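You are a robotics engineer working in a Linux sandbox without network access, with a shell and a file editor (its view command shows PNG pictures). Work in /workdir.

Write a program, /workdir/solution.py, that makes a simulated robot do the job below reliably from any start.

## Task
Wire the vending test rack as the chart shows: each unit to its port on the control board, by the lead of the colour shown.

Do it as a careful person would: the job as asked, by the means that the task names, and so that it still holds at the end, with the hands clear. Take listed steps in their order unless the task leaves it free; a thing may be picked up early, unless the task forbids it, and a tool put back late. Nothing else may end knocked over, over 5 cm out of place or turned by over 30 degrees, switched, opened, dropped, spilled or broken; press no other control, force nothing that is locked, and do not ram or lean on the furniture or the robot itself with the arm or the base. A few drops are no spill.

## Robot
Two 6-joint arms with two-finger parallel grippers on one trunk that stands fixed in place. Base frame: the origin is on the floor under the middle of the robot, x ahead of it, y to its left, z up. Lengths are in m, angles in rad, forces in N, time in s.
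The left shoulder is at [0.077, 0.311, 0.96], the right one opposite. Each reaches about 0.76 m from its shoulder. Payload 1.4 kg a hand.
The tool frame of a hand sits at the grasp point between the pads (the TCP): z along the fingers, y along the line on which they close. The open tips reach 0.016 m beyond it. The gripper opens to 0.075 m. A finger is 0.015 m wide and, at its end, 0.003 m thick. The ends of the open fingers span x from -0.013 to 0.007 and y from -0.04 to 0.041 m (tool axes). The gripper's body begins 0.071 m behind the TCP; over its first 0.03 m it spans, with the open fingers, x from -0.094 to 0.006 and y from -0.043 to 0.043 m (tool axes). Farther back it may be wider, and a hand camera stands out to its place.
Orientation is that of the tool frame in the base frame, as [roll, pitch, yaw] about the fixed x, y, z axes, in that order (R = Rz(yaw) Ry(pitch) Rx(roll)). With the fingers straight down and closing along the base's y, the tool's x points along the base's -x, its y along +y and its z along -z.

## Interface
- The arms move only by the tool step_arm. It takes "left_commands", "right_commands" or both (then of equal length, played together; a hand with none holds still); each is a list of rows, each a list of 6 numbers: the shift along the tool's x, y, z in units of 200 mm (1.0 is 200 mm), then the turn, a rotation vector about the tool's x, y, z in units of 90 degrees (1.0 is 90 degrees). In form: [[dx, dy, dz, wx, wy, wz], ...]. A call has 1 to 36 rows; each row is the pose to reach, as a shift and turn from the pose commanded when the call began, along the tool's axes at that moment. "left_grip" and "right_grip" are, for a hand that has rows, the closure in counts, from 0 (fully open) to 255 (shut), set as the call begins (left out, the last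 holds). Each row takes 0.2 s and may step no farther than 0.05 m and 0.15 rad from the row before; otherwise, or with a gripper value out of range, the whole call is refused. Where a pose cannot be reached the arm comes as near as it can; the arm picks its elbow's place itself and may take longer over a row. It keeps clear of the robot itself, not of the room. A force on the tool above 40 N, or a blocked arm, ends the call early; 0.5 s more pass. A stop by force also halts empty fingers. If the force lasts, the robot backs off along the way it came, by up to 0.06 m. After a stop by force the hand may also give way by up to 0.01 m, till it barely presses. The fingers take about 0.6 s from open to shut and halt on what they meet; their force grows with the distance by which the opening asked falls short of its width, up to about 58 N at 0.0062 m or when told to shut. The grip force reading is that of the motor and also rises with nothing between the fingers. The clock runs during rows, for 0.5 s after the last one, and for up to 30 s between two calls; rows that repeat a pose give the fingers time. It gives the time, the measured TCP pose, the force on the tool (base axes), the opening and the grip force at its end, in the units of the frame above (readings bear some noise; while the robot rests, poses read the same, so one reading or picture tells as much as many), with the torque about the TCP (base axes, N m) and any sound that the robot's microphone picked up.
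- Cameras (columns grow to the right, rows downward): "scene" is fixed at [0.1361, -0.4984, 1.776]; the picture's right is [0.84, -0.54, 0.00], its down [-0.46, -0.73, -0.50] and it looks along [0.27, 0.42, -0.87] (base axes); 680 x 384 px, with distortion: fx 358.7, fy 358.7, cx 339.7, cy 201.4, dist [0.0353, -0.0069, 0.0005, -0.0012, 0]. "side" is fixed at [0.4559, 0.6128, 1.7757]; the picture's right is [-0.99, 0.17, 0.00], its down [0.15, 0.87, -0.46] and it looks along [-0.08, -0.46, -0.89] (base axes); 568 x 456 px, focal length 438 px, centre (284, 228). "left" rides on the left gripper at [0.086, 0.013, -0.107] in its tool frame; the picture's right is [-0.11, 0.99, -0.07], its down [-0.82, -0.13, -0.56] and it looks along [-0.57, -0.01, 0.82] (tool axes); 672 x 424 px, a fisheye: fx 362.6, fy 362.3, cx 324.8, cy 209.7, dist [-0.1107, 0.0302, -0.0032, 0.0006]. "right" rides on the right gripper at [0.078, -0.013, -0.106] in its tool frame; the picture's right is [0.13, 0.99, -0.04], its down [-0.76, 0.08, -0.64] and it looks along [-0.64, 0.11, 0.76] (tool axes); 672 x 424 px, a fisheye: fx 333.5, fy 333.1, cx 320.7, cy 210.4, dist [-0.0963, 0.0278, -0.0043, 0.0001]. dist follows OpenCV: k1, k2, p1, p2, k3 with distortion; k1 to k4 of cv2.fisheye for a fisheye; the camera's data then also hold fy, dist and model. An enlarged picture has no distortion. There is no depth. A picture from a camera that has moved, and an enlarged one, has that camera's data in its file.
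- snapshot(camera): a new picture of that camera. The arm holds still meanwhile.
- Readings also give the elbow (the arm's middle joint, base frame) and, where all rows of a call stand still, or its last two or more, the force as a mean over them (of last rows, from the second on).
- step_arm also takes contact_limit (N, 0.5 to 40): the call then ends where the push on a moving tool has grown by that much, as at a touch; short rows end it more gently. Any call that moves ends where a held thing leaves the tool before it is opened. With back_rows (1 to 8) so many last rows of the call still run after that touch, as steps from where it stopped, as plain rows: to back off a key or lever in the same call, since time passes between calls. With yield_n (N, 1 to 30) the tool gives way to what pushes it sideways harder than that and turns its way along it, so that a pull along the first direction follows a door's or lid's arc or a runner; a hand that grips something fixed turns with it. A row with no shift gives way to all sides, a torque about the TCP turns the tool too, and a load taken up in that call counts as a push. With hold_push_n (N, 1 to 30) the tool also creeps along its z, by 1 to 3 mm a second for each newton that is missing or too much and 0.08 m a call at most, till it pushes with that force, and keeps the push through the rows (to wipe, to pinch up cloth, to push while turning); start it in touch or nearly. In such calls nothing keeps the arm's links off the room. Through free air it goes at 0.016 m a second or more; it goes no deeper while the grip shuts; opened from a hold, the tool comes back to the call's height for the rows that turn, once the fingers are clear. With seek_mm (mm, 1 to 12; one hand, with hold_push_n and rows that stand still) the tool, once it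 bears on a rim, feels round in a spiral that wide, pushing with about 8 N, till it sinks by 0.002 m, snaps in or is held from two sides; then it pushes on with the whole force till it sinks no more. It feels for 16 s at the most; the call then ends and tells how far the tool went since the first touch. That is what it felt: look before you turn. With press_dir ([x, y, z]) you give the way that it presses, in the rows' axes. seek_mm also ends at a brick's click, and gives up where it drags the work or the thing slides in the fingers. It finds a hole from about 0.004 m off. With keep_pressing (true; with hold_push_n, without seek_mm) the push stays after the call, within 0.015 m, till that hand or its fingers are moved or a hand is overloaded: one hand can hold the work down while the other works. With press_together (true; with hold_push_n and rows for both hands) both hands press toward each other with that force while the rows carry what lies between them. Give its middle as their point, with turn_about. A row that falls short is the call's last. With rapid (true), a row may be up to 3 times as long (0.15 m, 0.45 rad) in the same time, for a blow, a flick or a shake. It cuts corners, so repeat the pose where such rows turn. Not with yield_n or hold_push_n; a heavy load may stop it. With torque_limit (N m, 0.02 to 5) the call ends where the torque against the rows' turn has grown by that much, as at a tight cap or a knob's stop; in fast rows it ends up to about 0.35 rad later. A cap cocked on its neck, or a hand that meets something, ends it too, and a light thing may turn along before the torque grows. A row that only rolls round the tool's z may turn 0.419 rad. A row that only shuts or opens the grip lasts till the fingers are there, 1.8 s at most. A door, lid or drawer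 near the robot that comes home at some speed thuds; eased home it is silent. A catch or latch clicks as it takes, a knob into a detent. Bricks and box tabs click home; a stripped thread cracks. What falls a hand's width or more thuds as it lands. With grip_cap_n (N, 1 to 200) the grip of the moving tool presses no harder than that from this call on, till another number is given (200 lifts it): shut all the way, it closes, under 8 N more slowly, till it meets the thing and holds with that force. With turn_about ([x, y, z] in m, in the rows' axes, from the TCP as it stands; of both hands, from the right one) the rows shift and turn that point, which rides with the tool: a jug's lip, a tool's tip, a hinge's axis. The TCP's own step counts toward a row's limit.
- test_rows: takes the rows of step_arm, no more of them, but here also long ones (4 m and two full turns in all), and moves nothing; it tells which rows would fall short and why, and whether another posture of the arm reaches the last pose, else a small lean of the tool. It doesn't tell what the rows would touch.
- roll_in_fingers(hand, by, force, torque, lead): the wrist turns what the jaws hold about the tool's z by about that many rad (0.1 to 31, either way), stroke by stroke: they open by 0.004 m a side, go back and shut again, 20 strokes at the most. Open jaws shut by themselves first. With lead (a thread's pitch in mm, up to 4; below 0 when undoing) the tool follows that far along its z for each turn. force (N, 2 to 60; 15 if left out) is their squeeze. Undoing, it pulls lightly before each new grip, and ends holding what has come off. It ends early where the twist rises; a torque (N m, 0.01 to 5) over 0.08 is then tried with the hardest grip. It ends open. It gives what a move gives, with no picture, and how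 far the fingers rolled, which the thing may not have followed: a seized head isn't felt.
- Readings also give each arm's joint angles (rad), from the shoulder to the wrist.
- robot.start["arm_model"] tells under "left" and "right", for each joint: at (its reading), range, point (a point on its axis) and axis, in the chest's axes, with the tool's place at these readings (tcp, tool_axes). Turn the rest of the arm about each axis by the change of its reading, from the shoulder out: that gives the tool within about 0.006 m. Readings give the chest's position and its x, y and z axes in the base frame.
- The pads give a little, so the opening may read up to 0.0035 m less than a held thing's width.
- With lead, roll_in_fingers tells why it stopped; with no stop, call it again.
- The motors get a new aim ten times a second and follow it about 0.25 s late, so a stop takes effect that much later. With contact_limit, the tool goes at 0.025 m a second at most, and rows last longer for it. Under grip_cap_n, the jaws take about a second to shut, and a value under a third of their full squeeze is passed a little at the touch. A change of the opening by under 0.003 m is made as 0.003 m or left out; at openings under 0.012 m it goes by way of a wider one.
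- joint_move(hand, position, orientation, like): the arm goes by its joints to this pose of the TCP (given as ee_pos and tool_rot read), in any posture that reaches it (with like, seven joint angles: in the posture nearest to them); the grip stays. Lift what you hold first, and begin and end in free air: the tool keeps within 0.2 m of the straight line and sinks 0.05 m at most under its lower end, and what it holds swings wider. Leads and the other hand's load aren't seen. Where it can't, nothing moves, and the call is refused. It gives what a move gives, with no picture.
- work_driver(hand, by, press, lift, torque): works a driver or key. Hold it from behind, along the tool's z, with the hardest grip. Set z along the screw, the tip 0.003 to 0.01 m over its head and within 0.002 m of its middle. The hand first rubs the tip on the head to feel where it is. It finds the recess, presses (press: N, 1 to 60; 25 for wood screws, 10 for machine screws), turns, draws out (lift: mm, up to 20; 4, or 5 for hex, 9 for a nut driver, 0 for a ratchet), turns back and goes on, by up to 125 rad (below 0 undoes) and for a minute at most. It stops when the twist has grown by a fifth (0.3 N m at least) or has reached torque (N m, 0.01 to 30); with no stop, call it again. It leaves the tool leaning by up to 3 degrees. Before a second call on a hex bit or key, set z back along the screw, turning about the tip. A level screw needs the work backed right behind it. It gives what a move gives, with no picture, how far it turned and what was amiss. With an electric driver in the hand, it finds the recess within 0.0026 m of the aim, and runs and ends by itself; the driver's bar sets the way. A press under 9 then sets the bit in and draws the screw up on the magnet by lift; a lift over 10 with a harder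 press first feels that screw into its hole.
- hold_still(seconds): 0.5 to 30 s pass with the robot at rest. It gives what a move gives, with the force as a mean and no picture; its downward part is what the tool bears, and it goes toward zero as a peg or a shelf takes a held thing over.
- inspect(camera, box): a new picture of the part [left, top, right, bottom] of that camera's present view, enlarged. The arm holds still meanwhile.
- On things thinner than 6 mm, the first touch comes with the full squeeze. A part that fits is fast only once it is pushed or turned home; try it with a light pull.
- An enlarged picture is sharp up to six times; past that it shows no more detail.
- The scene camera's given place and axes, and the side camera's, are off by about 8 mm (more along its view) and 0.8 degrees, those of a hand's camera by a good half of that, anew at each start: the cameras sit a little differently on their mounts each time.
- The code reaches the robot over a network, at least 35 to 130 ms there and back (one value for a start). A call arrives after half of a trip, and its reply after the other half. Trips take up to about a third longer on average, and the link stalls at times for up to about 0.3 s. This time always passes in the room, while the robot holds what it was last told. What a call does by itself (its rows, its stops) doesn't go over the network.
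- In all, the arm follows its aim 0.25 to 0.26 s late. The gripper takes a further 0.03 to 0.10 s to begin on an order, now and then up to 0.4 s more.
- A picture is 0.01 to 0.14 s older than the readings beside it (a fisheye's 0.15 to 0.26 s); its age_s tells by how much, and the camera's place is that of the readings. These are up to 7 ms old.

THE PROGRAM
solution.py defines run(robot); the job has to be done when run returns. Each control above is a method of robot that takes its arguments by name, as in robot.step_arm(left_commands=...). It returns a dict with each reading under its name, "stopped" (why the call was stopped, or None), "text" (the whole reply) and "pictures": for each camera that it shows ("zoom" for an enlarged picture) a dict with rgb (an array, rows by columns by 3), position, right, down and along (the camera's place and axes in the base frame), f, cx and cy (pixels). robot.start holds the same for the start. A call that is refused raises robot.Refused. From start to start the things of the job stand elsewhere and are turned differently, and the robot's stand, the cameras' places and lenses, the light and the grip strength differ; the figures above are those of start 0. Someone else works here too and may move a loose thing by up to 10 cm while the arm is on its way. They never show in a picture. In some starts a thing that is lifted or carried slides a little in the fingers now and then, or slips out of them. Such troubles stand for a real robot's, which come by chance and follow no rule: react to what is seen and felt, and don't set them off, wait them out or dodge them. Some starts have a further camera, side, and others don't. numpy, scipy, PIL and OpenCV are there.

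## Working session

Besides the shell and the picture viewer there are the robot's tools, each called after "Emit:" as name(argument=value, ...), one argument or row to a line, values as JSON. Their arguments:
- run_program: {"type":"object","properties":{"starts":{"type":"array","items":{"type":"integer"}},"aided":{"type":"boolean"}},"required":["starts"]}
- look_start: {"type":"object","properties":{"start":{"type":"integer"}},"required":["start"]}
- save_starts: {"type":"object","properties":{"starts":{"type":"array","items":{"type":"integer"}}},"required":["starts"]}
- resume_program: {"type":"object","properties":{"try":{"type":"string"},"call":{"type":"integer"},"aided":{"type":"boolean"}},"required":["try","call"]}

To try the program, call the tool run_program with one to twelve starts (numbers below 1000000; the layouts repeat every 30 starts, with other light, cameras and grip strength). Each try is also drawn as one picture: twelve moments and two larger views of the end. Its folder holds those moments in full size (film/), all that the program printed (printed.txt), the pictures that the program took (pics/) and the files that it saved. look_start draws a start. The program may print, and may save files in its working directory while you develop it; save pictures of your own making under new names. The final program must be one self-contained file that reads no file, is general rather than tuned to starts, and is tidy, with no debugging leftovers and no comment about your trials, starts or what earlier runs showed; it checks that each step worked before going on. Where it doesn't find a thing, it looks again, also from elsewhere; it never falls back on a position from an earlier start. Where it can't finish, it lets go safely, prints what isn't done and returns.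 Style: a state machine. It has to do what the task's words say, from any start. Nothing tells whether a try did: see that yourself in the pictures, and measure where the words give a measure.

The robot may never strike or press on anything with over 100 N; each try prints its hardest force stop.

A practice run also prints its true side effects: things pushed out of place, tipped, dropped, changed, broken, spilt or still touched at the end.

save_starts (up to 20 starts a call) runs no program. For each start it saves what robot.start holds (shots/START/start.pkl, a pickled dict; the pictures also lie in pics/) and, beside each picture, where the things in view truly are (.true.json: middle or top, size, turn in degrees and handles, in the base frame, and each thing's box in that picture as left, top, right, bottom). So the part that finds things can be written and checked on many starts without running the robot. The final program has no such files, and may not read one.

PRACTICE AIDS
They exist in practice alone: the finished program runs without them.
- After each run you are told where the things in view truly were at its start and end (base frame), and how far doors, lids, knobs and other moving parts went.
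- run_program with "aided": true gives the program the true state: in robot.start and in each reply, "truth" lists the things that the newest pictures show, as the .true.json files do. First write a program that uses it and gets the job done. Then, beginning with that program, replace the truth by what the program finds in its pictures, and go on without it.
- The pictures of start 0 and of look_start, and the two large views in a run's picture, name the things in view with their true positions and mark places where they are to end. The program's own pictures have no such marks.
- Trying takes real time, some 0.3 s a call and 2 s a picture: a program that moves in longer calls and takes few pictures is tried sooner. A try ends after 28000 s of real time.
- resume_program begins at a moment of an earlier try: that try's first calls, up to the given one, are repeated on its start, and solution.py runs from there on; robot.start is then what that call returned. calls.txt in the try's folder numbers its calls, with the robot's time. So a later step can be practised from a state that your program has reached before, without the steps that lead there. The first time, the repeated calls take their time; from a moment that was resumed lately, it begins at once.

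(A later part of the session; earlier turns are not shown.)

```bash
cd /workdir && cat dev/p5_arm.py
```

```text
# ---------------------------------------------------------------------------------------------- the arms

OPEN = 0.075
JOINT_GIVE = np.array([0, 0.04, 0.025, 0.02, 0, 0])
STIFFNESS = np.array([80.0, 80.0, 80.0, 10.0, 10.0, 10.0])
CAMERA_FIELD = np.array([0.85, 0.62])
FINGERTIPS = np.array([[0.004, -0.039, 0.016], [0.004, 0.039, 0.016]])


class Chain:
    """Forward and inverse kinematics of one arm, for many poses at once."""

    def __init__(self, model, chest):
        self.used = [k for k, axis in enumerate(model["axis"]) if norm(np.array(axis)) > 0.5]
        self.rest = np.array(model["at"])[self.used]
        self.low, self.high = np.array(model["range"])[self.used].T
        self.points = apply(chest, np.array(model["point"])[self.used])
        self.axes = unit(np.array(model["axis"])[self.used]) @ chest[:3, :3].T
        self.tool = chest @ pose(model["tcp"], Rotation.from_matrix(np.array(model["tool_axes"]).T).as_matrix())

    def forward(self, angles):
        """Tool poses, joint places and joint axes for rows of joint angles."""
        R, shift = np.tile(np.eye(3), (len(angles), 1, 1)), np.zeros((len(angles), 3))
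        places, axes = [], []
        for point, axis, turn in zip(self.points, self.axes, (angles - self.rest).T):
            places.append(R @ point + shift)
            axes.append(R @ axis)
            K = np.cross(np.eye(3), axis)
            R = R @ (np.eye(3) + np.sin(turn)[:, None, None] * K + (1 - np.cos(turn))[:, None, None] * (K @ K))
            shift = places[-1] - R @ point
        tools = np.tile(np.eye(4), (len(angles), 1, 1))
        tools[:, :3, :3], tools[:, :3, 3] = R, shift
        return tools @ self.tool, np.stack(places, 1), np.stack(axes, 1)

    def sag(self, angles):
        """How far each joint gives under the hand's weight."""
        tools, places, axes = self.forward(angles)
        weight_at = (places[:, -1] + tools[:, :3, 3]) / 2
        return (np.cross(weight_at[:, None] - places, -UP) * axes).sum(2) * JOINT_GIVE

    def solve(self, targets, margin=0.0, near=None):
        """Joint angles for tool poses, and whether each is reached with the elbow bent and off the limits."""
        targets = np.array(targets).reshape(-1, 4, 4)
        upper_arm, forearm = unit(np.diff(self.points[1:4], axis=0))
        low, high = self.low + margin, self.high - margin
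        low[2] = self.rest[2] - np.arccos(upper_arm @ forearm) + max(0.03, 0.1 + 3 * margin)
        angles = np.broadcast_to(np.clip(self.rest if near is None else near, low, high), (len(targets), 6))
        for _ in range(40):
            tools, places, axes = self.forward(angles)
            shift = targets[:, :3, 3] - tools[:, :3, 3]
            turn = rotvec(targets[:, :3, :3] @ tools[:, :3, :3].transpose(0, 2, 1))
            error = np.concatenate([shift, 0.25 * turn], 1)
            Jt = np.concatenate([np.cross(axes, tools[:, None, :3, 3] - places), 0.25 * axes], 2)
            damping = (1e-5 + 0.02 * norm(error))[:, None, None] * np.eye(6)
            for _ in range(2):
                step = np.linalg.solve(Jt @ Jt.transpose(0, 2, 1) + damping, Jt @ error[..., None])[..., 0]
                Jt[np.where(step < 0, angles <= low, angles >= high)] = 0
            angles = np.clip(angles + step * np.minimum(1, 0.5 / (norm(step) + 1e-9))[:, None], low, high)
            if norm(step).max() < 2e-5:
                break
        return angles, norm(error) < 1e-3


def picture_pose(picture):
    axes = np.array([picture["right"], picture["down"], picture["along"]], float).T
    return pose(picture["position"], Rotation.from_matrix(axes).as_matrix())


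class Arm:
    """One arm with its camera. All poses that go in and out are the hand's true ones, in the rack's frame.

    They differ from the readings by the joints' offsets and sag; the offsets and the rack's place are learnt
    from sights of the rack.
    """

    def __init__(self, robot, name):
        self.robot, self.name, self.partner = robot, name, None
        self.side = 1 if name == "left" else -1
        start = robot.start
        self.chain = Chain(start["arm_model"][name], pose(start["chest position"], np.array(start["chest axes"]).T))
        self.base, self.offsets, self.snaps = np.eye(4), np.zeros(6), 0
        self.read(start)
        self.command, self.command_known = self.angles.copy(), True
        self.lens = {key: value for key, value in start["pictures"][name].items() if key != "rgb"}
        self.given_mount = inv(self.reading) @ picture_pose(self.lens)
        self.mount = self.given_mount.copy()

    def read(self, reply):
        rotation = Rotation.from_euler("xyz", reply[self.name + "_tool_rot"]).as_matrix()
        self.angles = np.array(reply[self.name + "_joint angles"])[self.chain.used]
        self.take_reading(pose(reply[self.name + "_ee_pos"], rotation))
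        self.force = self.base[:3, :3] @ reply[self.name + "_contact_force"]
        self.width = reply[self.name + "_width"]
        self.listen(reply)

    def listen(self, reply):
        self.snaps += "snap" in (reply.get("heard") or "")

    def take_reading(self, reading):
        self.reading = reading
        self.angles = self.chain.solve(reading, -0.2, self.angles)[0][0]

    def true_pose(self, angles):
        angles = np.atleast_2d(angles)
        return self.base @ self.chain.forward(angles + self.offsets + self.chain.sag(angles))[0]

    def solve(self, poses, margin=0.03):
        """The motor angles that put the hand at each pose, and whether the arm can take them."""
        true_angles, reached = self.chain.solve(inv(self.base) @ np.array(poses), -0.1)
        angles = true_angles - self.offsets
        angles -= self.chain.sag(angles - self.chain.sag(angles))
        allowed, within = self.chain.solve(self.chain.forward(angles)[0], margin, angles + 1e-3)
        return allowed, reached & within

    @property
    def tool(self):
        return self.true_pose(self.angles)[0]

    @property
    def aim(self):
        return self.true_pose(self.command)[0]

    @property
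    def lag(self):
        return norm((self.aim - self.tool)[:3, 3])

    @property
    def shoulder(self):
        return apply(self.base, self.chain.points[1])

    def anchor(self, rack):
        """Takes up a sight of the rack at this pose, so that the hand is placed rightly against it."""
        tool = self.tool
        place = apply(inv(rack), tool[:3, 3])
        self.base = level(place, -heading_of(rack)) @ pose(-tool[:3, 3]) @ self.base

    def calibrate(self, sights):
        """Fits the rack's place and the joints' offsets to pairs of motor angles and camera poses."""
        angles, cameras = (np.array(column) for column in zip(*sights))
        rough = cameras[0] @ inv(self.chain.forward(angles[:1])[0][0] @ self.mount)
        mount = self.mount
        spread = np.r_[0.004, 0.004, 1e-4, 0.01, 0.01, 0.06, 0.06, 0.06, [0.001] * 3, [0.008] * 3]

        def misfit(x):
            self.base = level(x[:3], x[3]) @ pose(rotation=rot([x[4], x[5], 0]))
            self.offsets, self.mount = x[6:12], nudged(mount, x[12:18])
            errors = [np.r_[difference(T @ self.mount, camera)] for T, camera in zip(self.true_pose(angles), cameras)]
            return np.r_[(errors / np.repeat([0.0015, 0.004], 3)).ravel(), x[4:] / spread]

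        fit = least_squares(misfit, np.r_[rough[:3, 3], heading_of(rough), np.zeros(14)], loss="soft_l1")
        return np.median(np.abs(misfit(fit.x))) < 2

    def centre_camera(self, views):
        """Corrects the camera's place on the hand by the open fingertips, which stay dark in all the views."""
        brightest = cv2.GaussianBlur(np.max([view.rgb.max(2) for view in views], 0), (0, 0), 0.7)
        view = View(dict(rgb=views[0].rgb, f=views[0].f, cx=views[0].centre[0], cy=views[0].centre[1]), self.mount)
        span = 0.1 * view.f
        across, ahead = np.meshgrid(np.arange(-span, span, 0.25), np.arange(-1.5 * span, span, 0.25))
        tips = []
        for tip in FINGERTIPS:
            pixel = view.project(tip)
            forward = unit(pixel - view.project(tip + [0, 0.003 * np.sign(tip[1]), -0.02]))
            grid = pixel + ahead[..., None] * forward + across[..., None] * [-forward[1], forward[0]]
            patch = sample(brightest, grid)
            dark, light = np.percentile(patch, [2, 60])
            labels, count = ndimage.label(patch < 0.55 * dark + 0.45 * light)
            if not count:
                return False
            finger = labels == 1 + np.argmax(np.bincount(labels.ravel())[1:])
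            tips.append(grid[finger & (ahead > ahead[finger].max() - 0.005 * view.f)].mean(0))
        fit = least_squares(lambda shift: (view.project(FINGERTIPS - shift) - tips).ravel(), np.zeros(3))
        if norm(fit.x) > 0.016 or norm(fit.fun) > 0.012 * view.f:
            return False
        self.mount = shifted(self.mount, fit.x)
        return True

    def within_reach(self, T):
        """This pose, drawn toward the shoulder as far as it takes to reach it."""
        inward = unit((self.shoulder - T[:3, 3]) * [1, 1, 0])
        poses = [shifted(T, inward * shift) for shift in np.arange(0, 0.25, 0.01)]
        return poses[np.argmax(self.solve(poses)[1])]

    def drive(self, path, width=None, **options):
        """Runs through motor angles, with a row for each or more. Gives why the robot stopped early, or None."""
        if width is not None:
            options[self.name + "_grip"] = int(round(255 * (1 - width / OPEN)))
        path = np.array([self.command, *path])
        poses = self.chain.forward(path)[0]
        path = np.concatenate([np.linspace(path[k], path[k + 1], 1 + len(between(*poses[k:k + 2], 0.045, 0.14)))[1:]
                               for k in range(len(path) - 1)])
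        for first in range(0, len(path), 36):
            part = path[first:first + 36]
            steps = inv(self.chain.forward(self.command[None])[0][0]) @ self.chain.forward(part)[0]
            rows = [[*map(float, T[:3, 3] / 0.2), *map(float, rotvec(T[:3, :3]) / (np.pi / 2))] for T in steps]
            reply = self.robot.step_arm(**{self.name + "_commands": rows}, **options)
            self.read(reply)
            self.partner.read(reply)
            self.command = part[-1]
            if "out of reach" in reply["text"]:
                self.command, self.command_known = self.angles, False
            if reply["stopped"]:
                self.command, self.partner.command = self.angles, self.partner.angles
                return reply["stopped"]
        return None

    def restate(self):
        """Rows count from the pose last commanded. Where the robot has altered that, it is given anew."""
        if not self.command_known:
            like = np.zeros(7)
            like[self.chain.used] = self.command = self.angles
            orientation = Rotation.from_matrix(self.reading[:3, :3]).as_euler("xyz")
            with contextlib.suppress(self.robot.Refused):
                self.read(self.robot.joint_move(hand=self.name, position=self.reading[:3, 3].tolist(),
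                                                orientation=orientation.tolist(), like=like.tolist()))
                self.command_known = True

    def move(self, *waypoints, step=0.04, rest=0, **options):
        """Goes along straight lines through the waypoints and stands for rest rows."""
        poses = route([self.aim, *waypoints], step)
        return self.drive(self.solve(poses + poses[-1:] * rest, 0.01)[0], **options)

    def grip(self, width):
        self.drive([self.command] * 3, width=width)

    def correct(self, target, step=0.015):
        """Goes to a pose close by, allowing for how far friction leaves the hand from its aim."""
        shift, turn = difference(self.tool, self.aim)
        share = 1 / max(1, norm(shift) / 0.008, norm(turn) / 0.04)
        self.move(pose(target[:3, 3] + share * shift, rot(share * turn) @ target[:3, :3]), step=step, rest=1)

    def settle(self, target, within):
        """Corrects till the hand rests this near to a pose. False if something holds it back."""
        for _ in range(3):
            self.correct(target)
            if norm((target - self.tool)[:3, 3]) < within or self.lag > 0.014:
                break
        return norm((target - self.tool)[:3, 3]) < within + 0.005

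    def loaded(self, target, point, force):
        """The motor angles at which the soft joints hold the hand at a pose while a point of it exerts a force."""
        angles = self.solve([target], 0.01)[0][0]
        _, places, axes = self.chain.forward((angles + self.offsets)[None])
        leverage = np.cross(axes[0], apply(inv(self.base), point) - places[0]) @ self.base[:3, :3].T
        return angles + leverage @ force / STIFFNESS

    def look(self, target, half_width):
        """A picture round a point; half_width is the tangent of half the angle that it spans."""
        local = apply(inv(self.tool @ self.mount), target)
        wanted = local[:2] / max(local[2], 1e-3)
        middle = np.clip(wanted, -CAMERA_FIELD, CAMERA_FIELD)
        off = norm(unit(np.r_[wanted, 1]) - unit(np.r_[middle, 1]))
        return self.picture(middle, max(half_width, min(half_width + off, 0.7)))

    def picture(self, middle, half_width):
        lens = self.lens
        K = np.array([[lens["f"], 0, lens["cx"]], [0, lens.get("fy", lens["f"]), lens["cy"]], [0, 0, 1]])
        ends = np.add(middle, [[[-half_width, 0], [half_width, 0]]])
        (left, row_a), (right, row_b) = cv2.fisheye.distortPoints(ends, K, np.array(lens["dist"], float))[0]
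        row = int(np.clip((row_a + row_b) / 2, 8, 415))
        left = int(np.clip(left, 0, 640))
        box = [left, row - 8, int(np.clip(right, left + 24, 672)), row + 8]
        reply = self.robot.inspect(camera=self.name, box=box)
        picture = reply["pictures"]["zoom"]
        self.listen(reply)
        self.take_reading(picture_pose(picture) @ inv(self.given_mount))
        return View(picture, self.tool @ self.mount)
```

```bash
cd /workdir && cat dev/p6_scene.py dev/p4_plug.py
```

```text
# ---------------------------------------------------------------------------------------------- room for the hand

FINGER_PROFILE = np.array([[-0.094, -0.070], [-0.094, -0.061], [-0.077, -0.057], [-0.057, -0.047], [-0.040, -0.033],
                           [-0.023, -0.015], [-0.013, 0], [0, 0.016], [0.006, 0.016], [0.006, 0], [0.006, -0.02],
                           [0.006, -0.045], [0.006, -0.070]])


def hand_spheres(arm, width):
    """Middles (in the tool's frame) and radii of spheres that stand for fingers, gripper body and camera."""
    profile = np.concatenate([FINGER_PROFILE, (FINGER_PROFILE[1:] + FINGER_PROFILE[:-1]) / 2])
    fingers = [[x, sign * (width / 2 + np.interp(-z, [-0.016, 0, 0.06], [0.003, 0.006, 0.025])), z, 0]
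               for x, z in profile for sign in (-1, 1)]
    body = itertools.product((-0.072, -0.044, -0.016), (-0.022, 0.022), (-0.093, -0.125), [0.024])
    wrist = [[-0.044, 0, z, 0.04] for z in (-0.16, -0.2, -0.24)] + [[-0.135, 0, -0.17, 0.055]]
    camera = np.linspace([*apply(arm.mount, [0, 0, -0.02]), 0.024], [0, 0, -0.13, 0.012], 5)
    spheres = np.array([*fingers, *body, *wrist, *camera])
    return spheres[:, :3], spheres[:, 3]


def box_distance(points, frame, boxes):
    """The distance from each point to the nearest of these boxes (below zero: inside it)."""
    local = apply(inv(frame), points).astype(np.float32)
    nearest = np.inf
    for low, high in boxes.astype(np.float32):
        out = np.maximum(low - local, local - high)
        nearest = np.minimum(nearest, norm(np.maximum(out, 0)) + np.minimum(out.max(-1), 0))
    return nearest


def seat(socket):
    """The pose of a plug that is home in this socket."""
    return pose([-BODY_HALF, SOCKETS[socket], SOCKET_HEIGHT])


class Scene:
    """What is known of the things round the rack."""

    def __init__(self):
        self.chart = None
        self.table_middle, self.table_radius = np.zeros(3), np.inf
        self.loose = {colour: [] for colour in INKS}
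        self.filled = set()

    def fixtures(self):
        chart = [] if self.chart is None else [(self.chart, CHART_SHEET)]
        return [(np.eye(4), RACK_PARTS), *chart, *[(seat(socket), PLUG_BOX) for socket in self.filled]]

    def others(self, plug):
        return [other for plugs in self.loose.values() for other in plugs if other is not plug]

    def inside_edge(self, places):
        return self.table_radius - norm((places - self.table_middle)[..., :2])

    def hidden(self, view, places):
        """Which places are off the table, or behind the rack or the chart as this camera sees them."""
        hidden = self.inside_edge(places) < 0
        for frame, boxes in self.fixtures():
            local = apply(inv(frame), places)[:, None]
            sight = apply(inv(frame), view.camera[:3, 3]) - local
            crossings = (boxes.transpose(1, 0, 2)[:, None] - local) / np.where(sight == 0, 1e-9, sight)
            hidden |= (np.maximum(crossings.min(0).max(-1), 0) < np.minimum(crossings.max(0).min(-1), 1)).any(1)
        return hidden

    def room(self, arm, poses, width, plugs=()):
        """The gap between the hand, at each of these poses, and the rack, the chart and the plugs."""
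        middles, radii = hand_spheres(arm, width)
        poses = np.asarray(poses)
        points = middles @ poses[:, :3, :3].transpose(0, 2, 1) + poses[:, None, :3, 3]
        things = self.fixtures() + [(plug, PLUG_BOX) for plug in plugs]
        gaps = [box_distance(points, *thing) for thing in things] + [points[..., 2] + 0.02 * (radii == 0)]
        return (np.min(gaps, 0) - radii).min(1)

    def carry_over(self, change):
        """Moves all that is known into the frame of a rack that stands elsewhere."""
        self.chart = None if self.chart is None else change @ self.chart
        self.table_middle = apply(change, self.table_middle)
        self.loose = {colour: [change @ plug for plug in plugs] for colour, plugs in self.loose.items()}


# ---------------------------------------------------------------------------------------------- the plugs

BODY_HALF = 0.013
PLUG_HEIGHT = 0.007
PLUG_BOX = np.array([[[-0.03, -0.009, -0.007], [0.025, 0.009, 0.007]]])
CABLE_RADIUS = 0.002
LIKELY, SURE = 0.35, 0.56
HUES = {"yellow": 97 * DEG, "green": 38 * DEG, "blue": -57 * DEG, "red": 175 * DEG}


def rings(*sections):
    turns = np.linspace(0, 2 * np.pi, 36, endpoint=False)
    return np.array([[x, radius * np.cos(turn), radius * np.sin(turn)] for x, radius in sections for turn in turns])


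def rounded_box(half, radius):
    bulges = unit(np.array([way for way in itertools.product((0, 1, 2), repeat=3) if 2 in way], float))
    signs = np.array(list(itertools.product((-1, 1), repeat=3)))
    return (signs[:, None] * (np.array(half) - radius + radius * bulges)).reshape(-1, 3)


class Shape:
    """A kind of plug. Its frame is in the middle of the body, with x toward the nose."""

    def __init__(self, is_round, width, nose, body):
        self.is_round, self.width, self.nose, self.body = is_round, width, nose, body
        self.boot = rings((-0.013, 0.0042), (-0.0235, 0.0027))
        self.tip = np.array([BODY_HALF + nose, 0, 0])


CABLE_ROOT = rings((-0.0235, CABLE_RADIUS))
FLAT = Shape(False, 0.018, 0.012, rounded_box([BODY_HALF, 0.009, 0.007], 0.002))
ROUND = Shape(True, 0.014, 0.0095, rings((-0.013, 0.006), (-0.012, 0.007), (0.012, 0.007), (0.013, 0.006)))


def outline(view, vertices, frame, count):
    """Evenly spaced points of a convex part that lie on its outline: in its frame, in the picture, and normals."""
    pixels = view.project(vertices, frame)
    hull = cv2.convexHull(pixels.astype(np.float32), returnPoints=False)[:, 0]
    hull = np.r_[hull, hull[0]]
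    sides = np.diff(pixels[hull], axis=0)
    lengths = np.r_[0, np.cumsum(norm(sides))]
    places = (np.arange(count) + 0.5) / count * lengths[-1]
    points = np.stack([np.interp(places, lengths, column) for column in vertices[hull].T], 1)
    along = unit(sides[np.clip(np.searchsorted(lengths, places) - 1, 0, len(sides) - 1)])
    return points, view.project(points, frame), along[:, ::-1] * [1, -1]


def beyond(pixels, rim, normals):
    """How far pixels lie outside an outline (below zero: inside)."""
    return (pixels @ normals.T - (rim * normals).sum(1)).max(-1)


def tint(rgb, colour):
    """A measure that rises by about one from the table to a lead of this colour."""
    r, g, b = np.moveaxis(np.log(rgb + 12), -1, 0)
    if colour == "yellow":
        return 3.5 * np.clip(g - b - np.maximum(1.5 * (r - g), 2 * (g - r) - 0.15), -0.05, 0.5) + 0.3 * r
    if colour == "blue":
        return 3 * np.clip(np.minimum(g - r + 0.5 * (b - g), 2 * (b - g)), -0.1, 0.5)
    if colour == "green":
        return 2.5 * np.clip(g - np.maximum(r, 2 * b - g), -0.1, 0.6)
    if colour == "red":
        return 2.5 * (r - g)
    if colour == "table":
        return np.clip(r - (g + b) / 2, 0.05, 0.3)
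    if colour == "white":
        return 2.5 * np.minimum(np.minimum(r, g), b)
    return -1.5 * np.maximum(np.maximum(r, g), b)


def plug_outline(view, shape, plug):
    """The visible outline of body and boot: model points, pixels, normals, and which belong to the boot."""
    body, boot = outline(view, shape.body, plug, 64), outline(view, shape.boot, plug, 28)
    points, pixels, normals = outline(view, CABLE_ROOT, plug, 20)
    from_behind = apply(inv(plug), view.camera[:3, 3])[0] < -BODY_HALF
    scale = view.scale(plug[:3, 3])
    noseward = unit(body[1].mean(0) - boot[1].mean(0))
    visible = np.r_[(beyond(body[1], *boot[1:]) > 0.0003 * scale) | ~from_behind,
                    ((beyond(boot[1], *body[1:]) > 0.0003 * scale) | from_behind)
                    & ((boot[2] @ noseward > -0.75) | ~from_behind),
                    (normals @ noseward > 0.3) & from_behind]
    on_boot = np.arange(len(visible)) >= len(body[0])
    return [np.concatenate(parts)[visible] for parts in zip(body, boot, (points, pixels, -normals))] + [on_boot[visible]]


def match_plug(view, colour, shape, guesses, reach, boot_share=0.35):
    """Slides each guess over the picture, up to reach either way. Gives the best score (0 to 1) and its pose."""
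    scale = view.scale(guesses[0][:3, 3])
    images = view.tint(colour, 0.0005 * scale), view.tint("black", 0.0005 * scale)
    steps = np.arange(-reach, reach + 1e-6, 0.0015)
    shifts = np.stack(np.meshgrid(steps, steps), -1).reshape(-1, 1, 2) * scale
    best = (-np.inf, guesses[0])
    for guess in guesses:
        _, pixels, normals, on_boot = plug_outline(view, shape, guess)
        score = 0
        for image, part, weight in zip(images, (~on_boot, on_boot), (1 - boot_share, boot_share)):
            inner, outer = (sample(image, (pixels + side * scale * normals)[part][::2] + shifts)
                            for side in (-0.0016, 0.0016))
            score = score + weight * np.clip(inner - outer, -0.3, 1).sum(1) / max(inner.shape[1], 7)
        if score.max() > best[0]:
            ray = view.rays(view.project(guess[:3, 3]) + shifts[np.argmax(score), 0])
            best = (score.max(), pose(view.camera[:3, 3] + ray * view.f / scale, guess[:3, :3]))
    return best


def fit_plug(view, colour, shape, plug, expected, spread, spans=(0.002, 0.0015, 0.001, 0.0006, 0.0005)):
    """Fits the outline to the picture's edges, starting from plug and held to the expected pose within spread
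    (in its own axes). Gives the pose and the share of the outline that lies on edges."""
    scale = view.scale(plug[:3, 3])
    for span in spans:
        points, pixels, normals, on_boot = plug_outline(view, shape, plug)
        reach, blur = max(1.5, span * scale), max(0.7, 0.00015 * scale)
        offsets, heights = np.where(on_boot, find_steps(view.tint("black"), pixels, normals, reach, blur),
                                    find_steps(view.tint(colour), pixels, normals, reach, blur))
        if span < 0.001:
            offsets, heights = find_steps(view.rgb / 60, pixels, normals, reach, blur)
        found = pixels + offsets[:, None] * normals
        use = view.holds(pixels) & (heights > 0.12)

        def residuals(step):
            return ((view.project(points[use], nudged(plug, step)) - found[use]) * normals[use]).sum(1)

        def priors(step):
            return np.r_[difference(np.eye(4), inv(expected) @ nudged(plug, step))] / spread

        step, errors = robust_fit(residuals, priors, 6, reach / 2.5)
        plug = nudged(plug, step)
    return plug, (1 - ramp(np.abs(errors) / max(0.8, 0.0002 * scale), 0.5, 1.5)).sum() / len(points)


def held_plug(view, colour, shape, expected):
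    """A plug in the fingers, seen from behind: first its rear, then its pitch about the rear by the far edges."""
    starts = [match_plug(view, colour, shape, [expected], 0.009, boot_share)[1] for boot_share in (0.35, 0.8)]
    plug, _ = max((fit_plug(view, colour, shape, start, expected, np.r_[0.01, 0.004, 0.01, 0.03, 0.04, 0.02])
                   for start in starts), key=lambda fit: fit[1])
    fits = []
    for pitch in np.arange(-18, 19, 2) * DEG:
        start = plug @ pose(-BODY_HALF * AHEAD, rot(LEFT * pitch)) @ pose(BODY_HALF * AHEAD)
        fit, support = fit_plug(view, colour, shape, start, start, np.r_[0.01, 0.002, 0.004, 0.03, 0.03, 0.01],
                                (0.0007, 0.0005, 0.0003))
        fits.append((support - 0.35 * abs(pitch), fit))
    return max(fits, key=lambda fit: fit[0])[::-1]


def filling(view, colour, shape, plug):
    """The share of the body's outline that is filled with this colour."""
    _, rim, _ = outline(view, shape.body, plug, 20)
    inside, around = (rim.mean(0) + (rim - rim.mean(0)) * np.reshape(sizes, (-1, 1, 1))
                      for sizes in ([0.2, 0.45, 0.7], [1.5, 1.8]))
    r, g, b = np.moveaxis(np.log(sample(view.rgb, inside) + 12), -1, 0)
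    if colour in HUES:
        right_hue = np.abs(wrap(np.arctan2(g - b, g - r) - HUES[colour])) < 28 * DEG
    else:
        right_hue = np.hypot(g - b, g - r) < 0.27
    image = view.tint(colour)
    return np.mean(right_hue & (sample(image, inside) > np.percentile(sample(image, around), 35) + 0.2))


def lying_plug(view, colour, shape, guesses, reach):
    """The plug that lies near one of these level poses, on a face or on its edge, and how sure that is (0 to 1)."""
    score, guess = match_plug(view, colour, shape, guesses, reach)
    if score < 0.3 or filling(view, colour, shape, guess) < 0.55:
        return guess, 0.0
    fits = []
    for roll in (0,) if shape.is_round else (0, np.pi / 2):
        height = guesses[0][2, 3] + np.sin(roll) * (shape.width / 2 - PLUG_HEIGHT)
        plug = pose(view.at_height(view.project(guess[:3, 3]), height), guess[:3, :3] @ rot([roll, 0, 0]))
        plug, support = fit_plug(view, colour, shape, plug, plug, np.r_[0.005, 0.005, 0.005, 0.15, 0.1, 0.3])
        score = min(match_plug(view, colour, shape, [plug], 0)[0], 2 * filling(view, colour, shape, plug) - 0.9)
        fits.append((support - 0.12 * roll, plug, min(score, support + 0.15)))
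    return max(fits, key=lambda fit: fit[0])[1:]


def find_plugs(view, colour, shape, hidden):
    """The plugs of one colour that lie on the table, the surest first, each with how sure it is."""
    grid = np.moveaxis(np.mgrid[-0.35:0.5:0.002, -0.8:0.8:0.002, 0.009:1:1][..., 0], 0, -1)
    pixels = view.project(grid)
    plan = sample(view.tint(colour, 1.0), pixels)
    blobs = cv2.GaussianBlur(cv2.morphologyEx(plan, cv2.MORPH_TOPHAT, np.ones((23, 23))), (0, 0), 2.5)
    peaks = (blobs == cv2.dilate(blobs, np.ones((9, 9)))) & (blobs > 0.35) & view.holds(pixels, 8)
    places = grid[peaks][np.argsort(-blobs[peaks])]
    found = [lying_plug(view, colour, shape, [level(place, turn * DEG) for turn in range(0, 360, 20)], 0.006)
             for place in places[~hidden(view, places)][:14] - 0.002 * UP]
    return distinct([(plug, sureness) for plug, sureness in found if sureness > LIKELY])


def distinct(found):
    kept = []
    for plug, sureness in sorted(found, key=lambda item: -item[1]):
        if all(norm(plug[:3, 3] - other[:3, 3]) > 0.018 for other, _ in kept):
            kept.append((plug, sureness))
    return kept


def trace_cable(views, colour, plug, hidden):
    """Points along the cable that leaves a lying plug, 5 mm apart, as far as these views show it."""
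    paths = apply(plug, [[[-0.027, 0, 0]]]) * [1, 1, 0] + CABLE_RADIUS * UP
    headings, scores = np.array([heading_of(plug) + np.pi]), np.zeros(1)
    turns = np.arange(-30, 31, 6) * DEG
    best, best_score = paths[0], 0.0
    for _ in range(50):
        tried = (headings[:, None] + turns).ravel()
        ahead = np.stack([np.cos(tried), np.sin(tried), 0 * tried], 1)
        places = np.repeat(paths[:, -1], len(turns), 0) + 0.005 * ahead
        ridge = 0
        for view in views:
            left, middle, right = (sample(view.tint(colour), view.project(places + side * np.cross(UP, ahead)))
                                   for side in (0.005, 0, -0.005))
            shown = view.holds(view.project(places)) & ~hidden(view, places)
            ridge = np.maximum(ridge, np.minimum(middle - np.maximum(left, right), 4) * shown)
        totals = (scores[:, None] - 1.5 * turns ** 2).ravel() + np.tanh(1.5 * ridge) + 0.05 * ridge - 0.3
        order = np.argsort(-totals)
        order = order[np.sort(np.unique(np.c_[places / 0.001, tried / 0.1][order].round(), True, axis=0)[1])[:40]]
        paths = np.concatenate([paths[order // len(turns)], places[order, None]], 1)
        headings, scores = tried[order], totals[order]
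        if scores[0] > best_score:
            best, best_score = paths[0], scores[0]
        elif scores[0] < best_score - 2.5:
            break
    return best
```

```bash
cd /workdir && cat dev/p1_geom.py dev/p2_rack.py
```

```text
"""Wires the vending test rack as its chart shows.

The hand cameras read the chart, locate the rack by its socket plates and fit a model to each plug, on the
table and in the fingers. A state machine then takes plug after plug to its socket and checks that it is home.
Poses are 4x4 matrices in the rack's frame: its origin is on the table under the middle of the front face, x goes
into the rack, y to the left and z up. Lengths are in m, angles in rad.
"""
import contextlib
import itertools

import cv2
import numpy as np
from scipy import ndimage
from scipy.optimize import least_squares, linear_sum_assignment
from scipy.spatial.transform import Rotation

DEG = np.pi / 180
AHEAD, LEFT, UP = np.eye(3)


# ---------------------------------------------------------------------------------------------- geometry

def pose(position=(0, 0, 0), rotation=None):
    T = np.eye(4)
    T[:3, 3] = position
    if rotation is not None:
        T[:3, :3] = rotation
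    return T


def rot(vector):
    return Rotation.from_rotvec(vector).as_matrix()


def rotvec(matrix):
    return Rotation.from_matrix(matrix).as_rotvec()


def inv(T):
    return pose(-T[:3, :3].T @ T[:3, 3], T[:3, :3].T)


def apply(T, points):
    return np.asarray(points) @ T[:3, :3].T + T[:3, 3]


def shifted(T, shift):
    return pose(T[:3, 3] + shift, T[:3, :3])


def nudged(T, step):
    """T shifted by step[:3] and turned by step[3:6], in its own axes."""
    return T @ pose(step[:3], rot(step[3:6]))


def difference(A, B):
    """The shift and the turn, in fixed axes, that lead from pose A to pose B."""
    return B[:3, 3] - A[:3, 3], rotvec(B[:3, :3] @ A[:3, :3].T)


def between(A, B, step, turn_step):
    """Evenly spaced poses from A (left out) to B."""
    shift, turn = difference(A, B)
    count = int(max(1, np.ceil(norm(shift) / step), np.ceil(norm(turn) / turn_step)))
    return [pose(A[:3, 3] + shift * k / count, rot(turn * k / count) @ A[:3, :3]) for k in range(1, count + 1)]


def route(waypoints, step):
    return [T for A, B in zip(waypoints, waypoints[1:]) for T in between(A, B, step, 0.13)]


def norm(vectors):
    return np.linalg.norm(vectors, axis=-1)


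def unit(vectors):
    return vectors / np.maximum(norm(vectors), 1e-12)[..., None]


def wrap(angle):
    return (angle + np.pi) % (2 * np.pi) - np.pi


def heading_of(T):
    return np.arctan2(T[1, 0], T[0, 0])


def level(position, heading):
    return pose(position, rot(UP * heading))


def ramp(values, low, high):
    return np.clip((values - low) / (high - low), 0, 1)


def tool_axes(heading, lean, side=0.0):
    """Fingers down with the camera behind them, leant forward, tipped sideways and turned to a heading."""
    return rot(UP * heading) @ rot([side, 0, 0]) @ rot([0, -lean, 0]) @ np.diag([-1.0, 1.0, -1.0])


class View:
    """An undistorted picture and the pose of its camera (x right, y down, z along the view)."""

    def __init__(self, picture, camera):
        self.rgb = np.asarray(picture["rgb"], np.float32)
        self.f = float(picture["f"])
        self.centre = np.array([picture["cx"], picture["cy"]], float)
        self.camera = camera
        self.tints = {}

    def tint(self, colour, blur=0.0):
        if colour not in self.tints:
            self.tints[colour] = tint(cv2.GaussianBlur(self.rgb, (0, 0), 0.6), colour)
        return cv2.GaussianBlur(self.tints[colour], (0, 0), blur) if blur > 0.6 else self.tints[colour]

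    def scale(self, point):
        """Pixels to the metre at this point."""
        return self.f / max((point - self.camera[:3, 3]) @ self.camera[:3, 2], 0.02)

    def project(self, points, frame=None):
        local = apply(inv(self.camera) if frame is None else inv(self.camera) @ frame, points)
        return local[..., :2] / np.maximum(local[..., 2:], 1e-4) * self.f + self.centre

    def rays(self, pixels):
        plane = (np.asarray(pixels) - self.centre) / self.f
        return np.concatenate([plane, np.ones_like(plane[..., :1])], -1) @ self.camera[:3, :3].T

    def at_height(self, pixels, height):
        rays = self.rays(pixels)
        return self.camera[:3, 3] + rays * ((height - self.camera[2, 3]) / np.minimum(rays[..., 2:], -1e-3))

    def holds(self, pixels, margin=2):
        size = np.array(self.rgb.shape[1::-1])
        return ((pixels >= margin) & (pixels <= size - 1 - margin)).all(-1)


def sample(image, pixels):
    """Bilinear samples of an image at pixels of any leading shape."""
    flat = np.clip(pixels, -9, 9000).reshape(-1, 2).astype(np.float32)
    padded = np.concatenate([flat, np.zeros((-len(flat) % 512 or 512, 2), np.float32)]).reshape(-1, 512, 2)
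    values = cv2.remap(image, padded, None, cv2.INTER_LINEAR, borderMode=cv2.BORDER_REPLICATE)
    return values.reshape((-1,) + image.shape[2:])[:len(flat)].reshape(pixels.shape[:-1] + image.shape[2:])


def find_steps(image, pixels, normals, reach, blur=1.0):
    """Where the image falls (a coloured one: changes) most along each normal: offsets and step heights."""
    pad = 3 * blur + 1
    offsets = np.arange(-reach - pad, reach + pad + 0.01, 0.5)
    profiles = sample(image, pixels[:, None] + offsets[:, None] * normals[:, None])
    fall = -ndimage.gaussian_filter1d(profiles, 2 * blur, axis=1, order=1, mode="nearest") * 5 * np.hypot(blur, 1)
    if image.ndim == 3:
        fall = norm(fall)
    nearness = np.where(np.abs(offsets) <= reach, 1 - 0.3 * (offsets / reach) ** 2, 0)
    peak = np.clip(np.argmax(fall * nearness, 1), 1, len(offsets) - 2)
    before, at, after = (fall[np.arange(len(pixels)), peak + k] for k in (-1, 0, 1))
    curve = np.minimum(before - 2 * at + after, -1e-9)
    is_peak = (at >= before) & (at >= after)
    return offsets[peak] + np.clip(0.25 * (before - after) / curve, -0.5, 0.5), at * is_peak


def robust_fit(residuals, priors, size, scale, rounds=6):
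    """Gauss-Newton for a small step: residuals (in pixels) beyond scale fade out, priors always count."""
    step = np.zeros(size)
    base, held = residuals(step), priors(step)
    probes = np.eye(size) * 1e-5
    J = np.stack([residuals(probe) - base for probe in probes], 1) / 1e-5
    P = np.stack([priors(probe) - held for probe in probes], 1) / 1e-5
    for k in range(rounds):
        width = scale * max(1, 3 - k)
        weights = 1 / (1 + ((base + J @ step) / width) ** 2) ** 2 / scale ** 2
        step = -np.linalg.solve(J.T @ (J * weights[:, None]) + P.T @ P, J.T @ (weights * base) + P.T @ held)
    return step, base + J @ step


# ---------------------------------------------------------------------------------------------- the rack

SOCKETS = {"COINS": 0.268, "KEYPAD": 0.178, "A": 0.108, "B": 0.067, "C": 0.026, "D": -0.015, "E": -0.056,
           "BILLS": -0.126, "DISPLAY": -0.207, "MOTOR": -0.279}
ROUND_SOCKETS = ("C", "D", "DISPLAY", "MOTOR")
SOCKET_HEIGHT = 0.045
FOOT_Y, FOOT_FRICTION, SLIDING_FORCE = 0.28, 0.6, 14
REAR_TOPS = {"left": (0.088, 0.245, 0.124), "right": (0.088, -0.145, 0.110)}
FRONT_TOP = (0, -0.108, 0.093)
PLATE = np.array([0.0150, 0.0135])
RACK_PARTS = np.array([[[-0.003, -0.315, 0], [0.098, 0.315, 0.012]], [[0, 0.225, 0], [0.088, 0.310, 0.124]],
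                       [[-0.007, 0.232, 0.082], [0, 0.302, 0.118]], [[0, 0.138, 0], [0.088, 0.217, 0.084]],
                       [[0, -0.080, 0], [0.088, 0.131, 0.082]], [[0.02, -0.070, 0], [0.08, 0.210, 0.097]],
                       [[0, -0.164, 0], [0.088, -0.088, 0.110]], [[-0.007, -0.160, 0.083], [0, -0.092, 0.103]],
                       [[0, -0.240, 0], [0.088, -0.172, 0.106]], [[0, -0.307, 0], [0.088, -0.250, 0.083]],
                       [[0.024, -0.299, 0], [0.064, -0.259, 0.098]]])


def rims(rectangles):
    """Points on the rims of rectangles (middle and half size, in y and z), with the outward direction at each."""
    points, outward = [], []
    for (middle, half), axis, sign in itertools.product(rectangles, (0, 1), (-1, 1)):
        for along in np.linspace(-0.8, 0.8, 9):
            points.append(np.r_[0, middle + np.roll([sign, along], axis) * half])
            outward.append(np.r_[0, np.roll([sign, 0], axis)])
    return np.array(points), np.array(outward, float)


PLATE_POINTS, PLATE_OUTWARD = rims([((y, SOCKET_HEIGHT), PLATE) for y in SOCKETS.values()])


def paleness(view):
    return view.rgb[..., :2].min(-1)


def fit_rims(view, points, darkward, face, reach, tilt_spread):
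    """Fits the rims on a flat face to the picture from a near guess. Gives its pose and the matched points."""
    pale = paleness(view)
    guess, swell, matched = face, 0.0, np.zeros(len(points), bool)
    for span in (reach, reach / 2, reach / 4, 0, 0):
        pixels = view.project(points, face)
        along = unit(view.project(points + 1e-3 * np.cross([1, 0, 0], darkward), face) - pixels)
        across = view.project(points + 1e-3 * darkward, face) - pixels
        across -= along * (across * along).sum(1, keepdims=True)
        seen = view.holds(pixels, 5)
        if seen.sum() < 20:
            return face, np.zeros_like(matched)
        normals = unit(across)
        span = max(2.5, span * 1e3 * np.median(norm(across[seen])))
        offsets, heights = find_steps(pale, pixels, normals, span)
        found = pixels + offsets[:, None] * normals
        use = seen & (heights > np.maximum(10, 0.22 * sample(pale, found - 2 * normals)))
        if use.sum() < 20:
            return face, np.zeros_like(matched)

        def residuals(step):
            moved = view.project(points[use], nudged(face, step))
            return ((moved - found[use]) * normals[use]).sum(1) + swell + step[6]

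        def priors(step):
            shift, turn = difference(guess, nudged(face, step))
            return np.r_[shift / 0.03, turn / tilt_spread, (swell + step[6]) / 0.3]

        step, errors = robust_fit(residuals, priors, 7, max(0.4, span / 6))
        face, swell = nudged(face, step), swell + step[6]
        matched = use.copy()
        matched[use] = np.abs(errors) < 0.7
    return face, matched


def refine_rack(view, rack, tilt_spread):
    return fit_rims(view, PLATE_POINTS, PLATE_OUTWARD, rack, 0.004, tilt_spread)


def track_rack(view):
    """The rack's pose in a picture that shows it within a few centimetres of where it is expected, or None."""
    pale = np.log(cv2.GaussianBlur(paleness(view), (0, 0), 1.5) + 8)
    shifts = np.mgrid[-32:33:8, -90:91:3, -15:16:3].reshape(3, -1).T * 1e-3
    inner, outer = (view.project((PLATE_POINTS + side * PLATE_OUTWARD)[2::4] + shifts[:, None])
                    for side in (-0.003, 0.003))
    contrast = (np.clip(sample(pale, inner) - sample(pale, outer), -0.5, 0.5) * view.holds(outer)).sum(1)
    near = np.abs(shifts[:, 1]) < 0.02
    guesses = np.unique([np.zeros(3), shifts[np.argmax(contrast * near)], shifts[np.argmax(contrast)]], axis=0)
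    fits = []
    for guess in guesses:
        rack, matched = refine_rack(view, pose(guess), 1 * DEG + norm(guess))
        moved = apply(rack, view.camera[:3, 3]) - view.camera[:3, 3]
        per_plate = matched.reshape(len(SOCKETS), -1).sum(1)
        evidence = per_plate[per_plate >= 9].sum()
        fits.append((0.85 * evidence - 20 if abs(moved[1]) > 0.02 else evidence - 400 * norm(moved), rack))
    evidence, rack = max(fits, key=lambda fit: fit[0])
    return rack if evidence >= 32 else None


def pale_quadrangles(view):
    """The corners of every pale quadrangle with a hole in its middle."""
    pale = cv2.GaussianBlur(paleness(view), (0, 0), 0.7)
    found = []
    for threshold in sorted(range(45, 225, 15), key=lambda level: abs(level - 125)):
        contours, tree = cv2.findContours((pale > threshold).astype(np.uint8), cv2.RETR_CCOMP, cv2.CHAIN_APPROX_NONE)
        for index, hole in enumerate(contours):
            if tree[0, index, 3] < 0:
                continue
            rim = contours[tree[0, index, 3]]
            area = cv2.contourArea(rim)
            if not (150 < area < 20000 and 0.015 < cv2.contourArea(hole) / area < 0.3):
                continue
            centre = hole[:, 0].mean(0)
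            corners = cv2.approxPolyDP(rim, 0.12 * np.sqrt(area), True)[:, 0].astype(float)
            if (len(corners) == 4 and norm(corners.mean(0) - centre) < 0.1 * np.sqrt(area)
                    and all(norm(centre - other.mean(0)) > 5 for other in found)):
                found.append(corners)
    return found


def find_rack(view):
    """The rack's pose from any picture that shows four or more of its plates, or None."""
    plates = sorted(pale_quadrangles(view), key=lambda corners: -unit(view.rays(corners.mean(0))[:2])[1])
    signs = np.array([[1, 1], [1, -1], [-1, -1], [-1, 1]])
    model = np.array([[[0, y + dy, SOCKET_HEIGHT + dz] for dy, dz in signs * PLATE] for y in SOCKETS.values()])
    K = np.array([[view.f, 0, view.centre[0]], [0, view.f, view.centre[1]], [0, 0, 1]])
    guesses = {}
    for first in range(len(plates) - 1):
        ordered = []
        for corners in plates:
            middle = corners.mean(0)
            upward = view.project(view.camera[:3, 3] + view.rays(middle) + 0.01 * UP) - middle
            axes = unit(np.array([plates[first].mean(0) - plates[first + 1].mean(0), upward]))
            ordered.append(corners[np.argmax((corners - middle) @ np.linalg.pinv(axes) @ signs.T, 0)])
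        ordered = np.array(ordered)
        for socket in range(len(model) - 1):
            seen, known = np.array([first, first + 1]), np.array([socket, socket + 1])
            for tolerance in (0.6, 0.4, 0.25, 0.15):
                _, turn, shift = cv2.solvePnP(model[known].reshape(-1, 3), ordered[seen].reshape(-1, 2), K, None,
                                              flags=cv2.SOLVEPNP_SQPNP)
                rack = view.camera @ pose(shift.ravel(), rot(turn.ravel()))
                misses = norm(ordered[:, None] - view.project(model, rack)).mean(2)
                seen, known = np.nonzero(misses < tolerance * norm(ordered[:, :1] - ordered[:, 3:]))
                if len(seen) < 3:
                    break
            if len(seen) >= 4 and rack[2, 2] > np.cos(25 * DEG):
                guesses[tuple(seen), tuple(known)] = rack
    fits = [refine_rack(view, guess, 10 * DEG) for guess in guesses.values()]
    rack, matched = max(fits, key=lambda fit: fit[1].sum(), default=(None, np.zeros(1)))
    return rack if matched.sum() >= 150 else None
```

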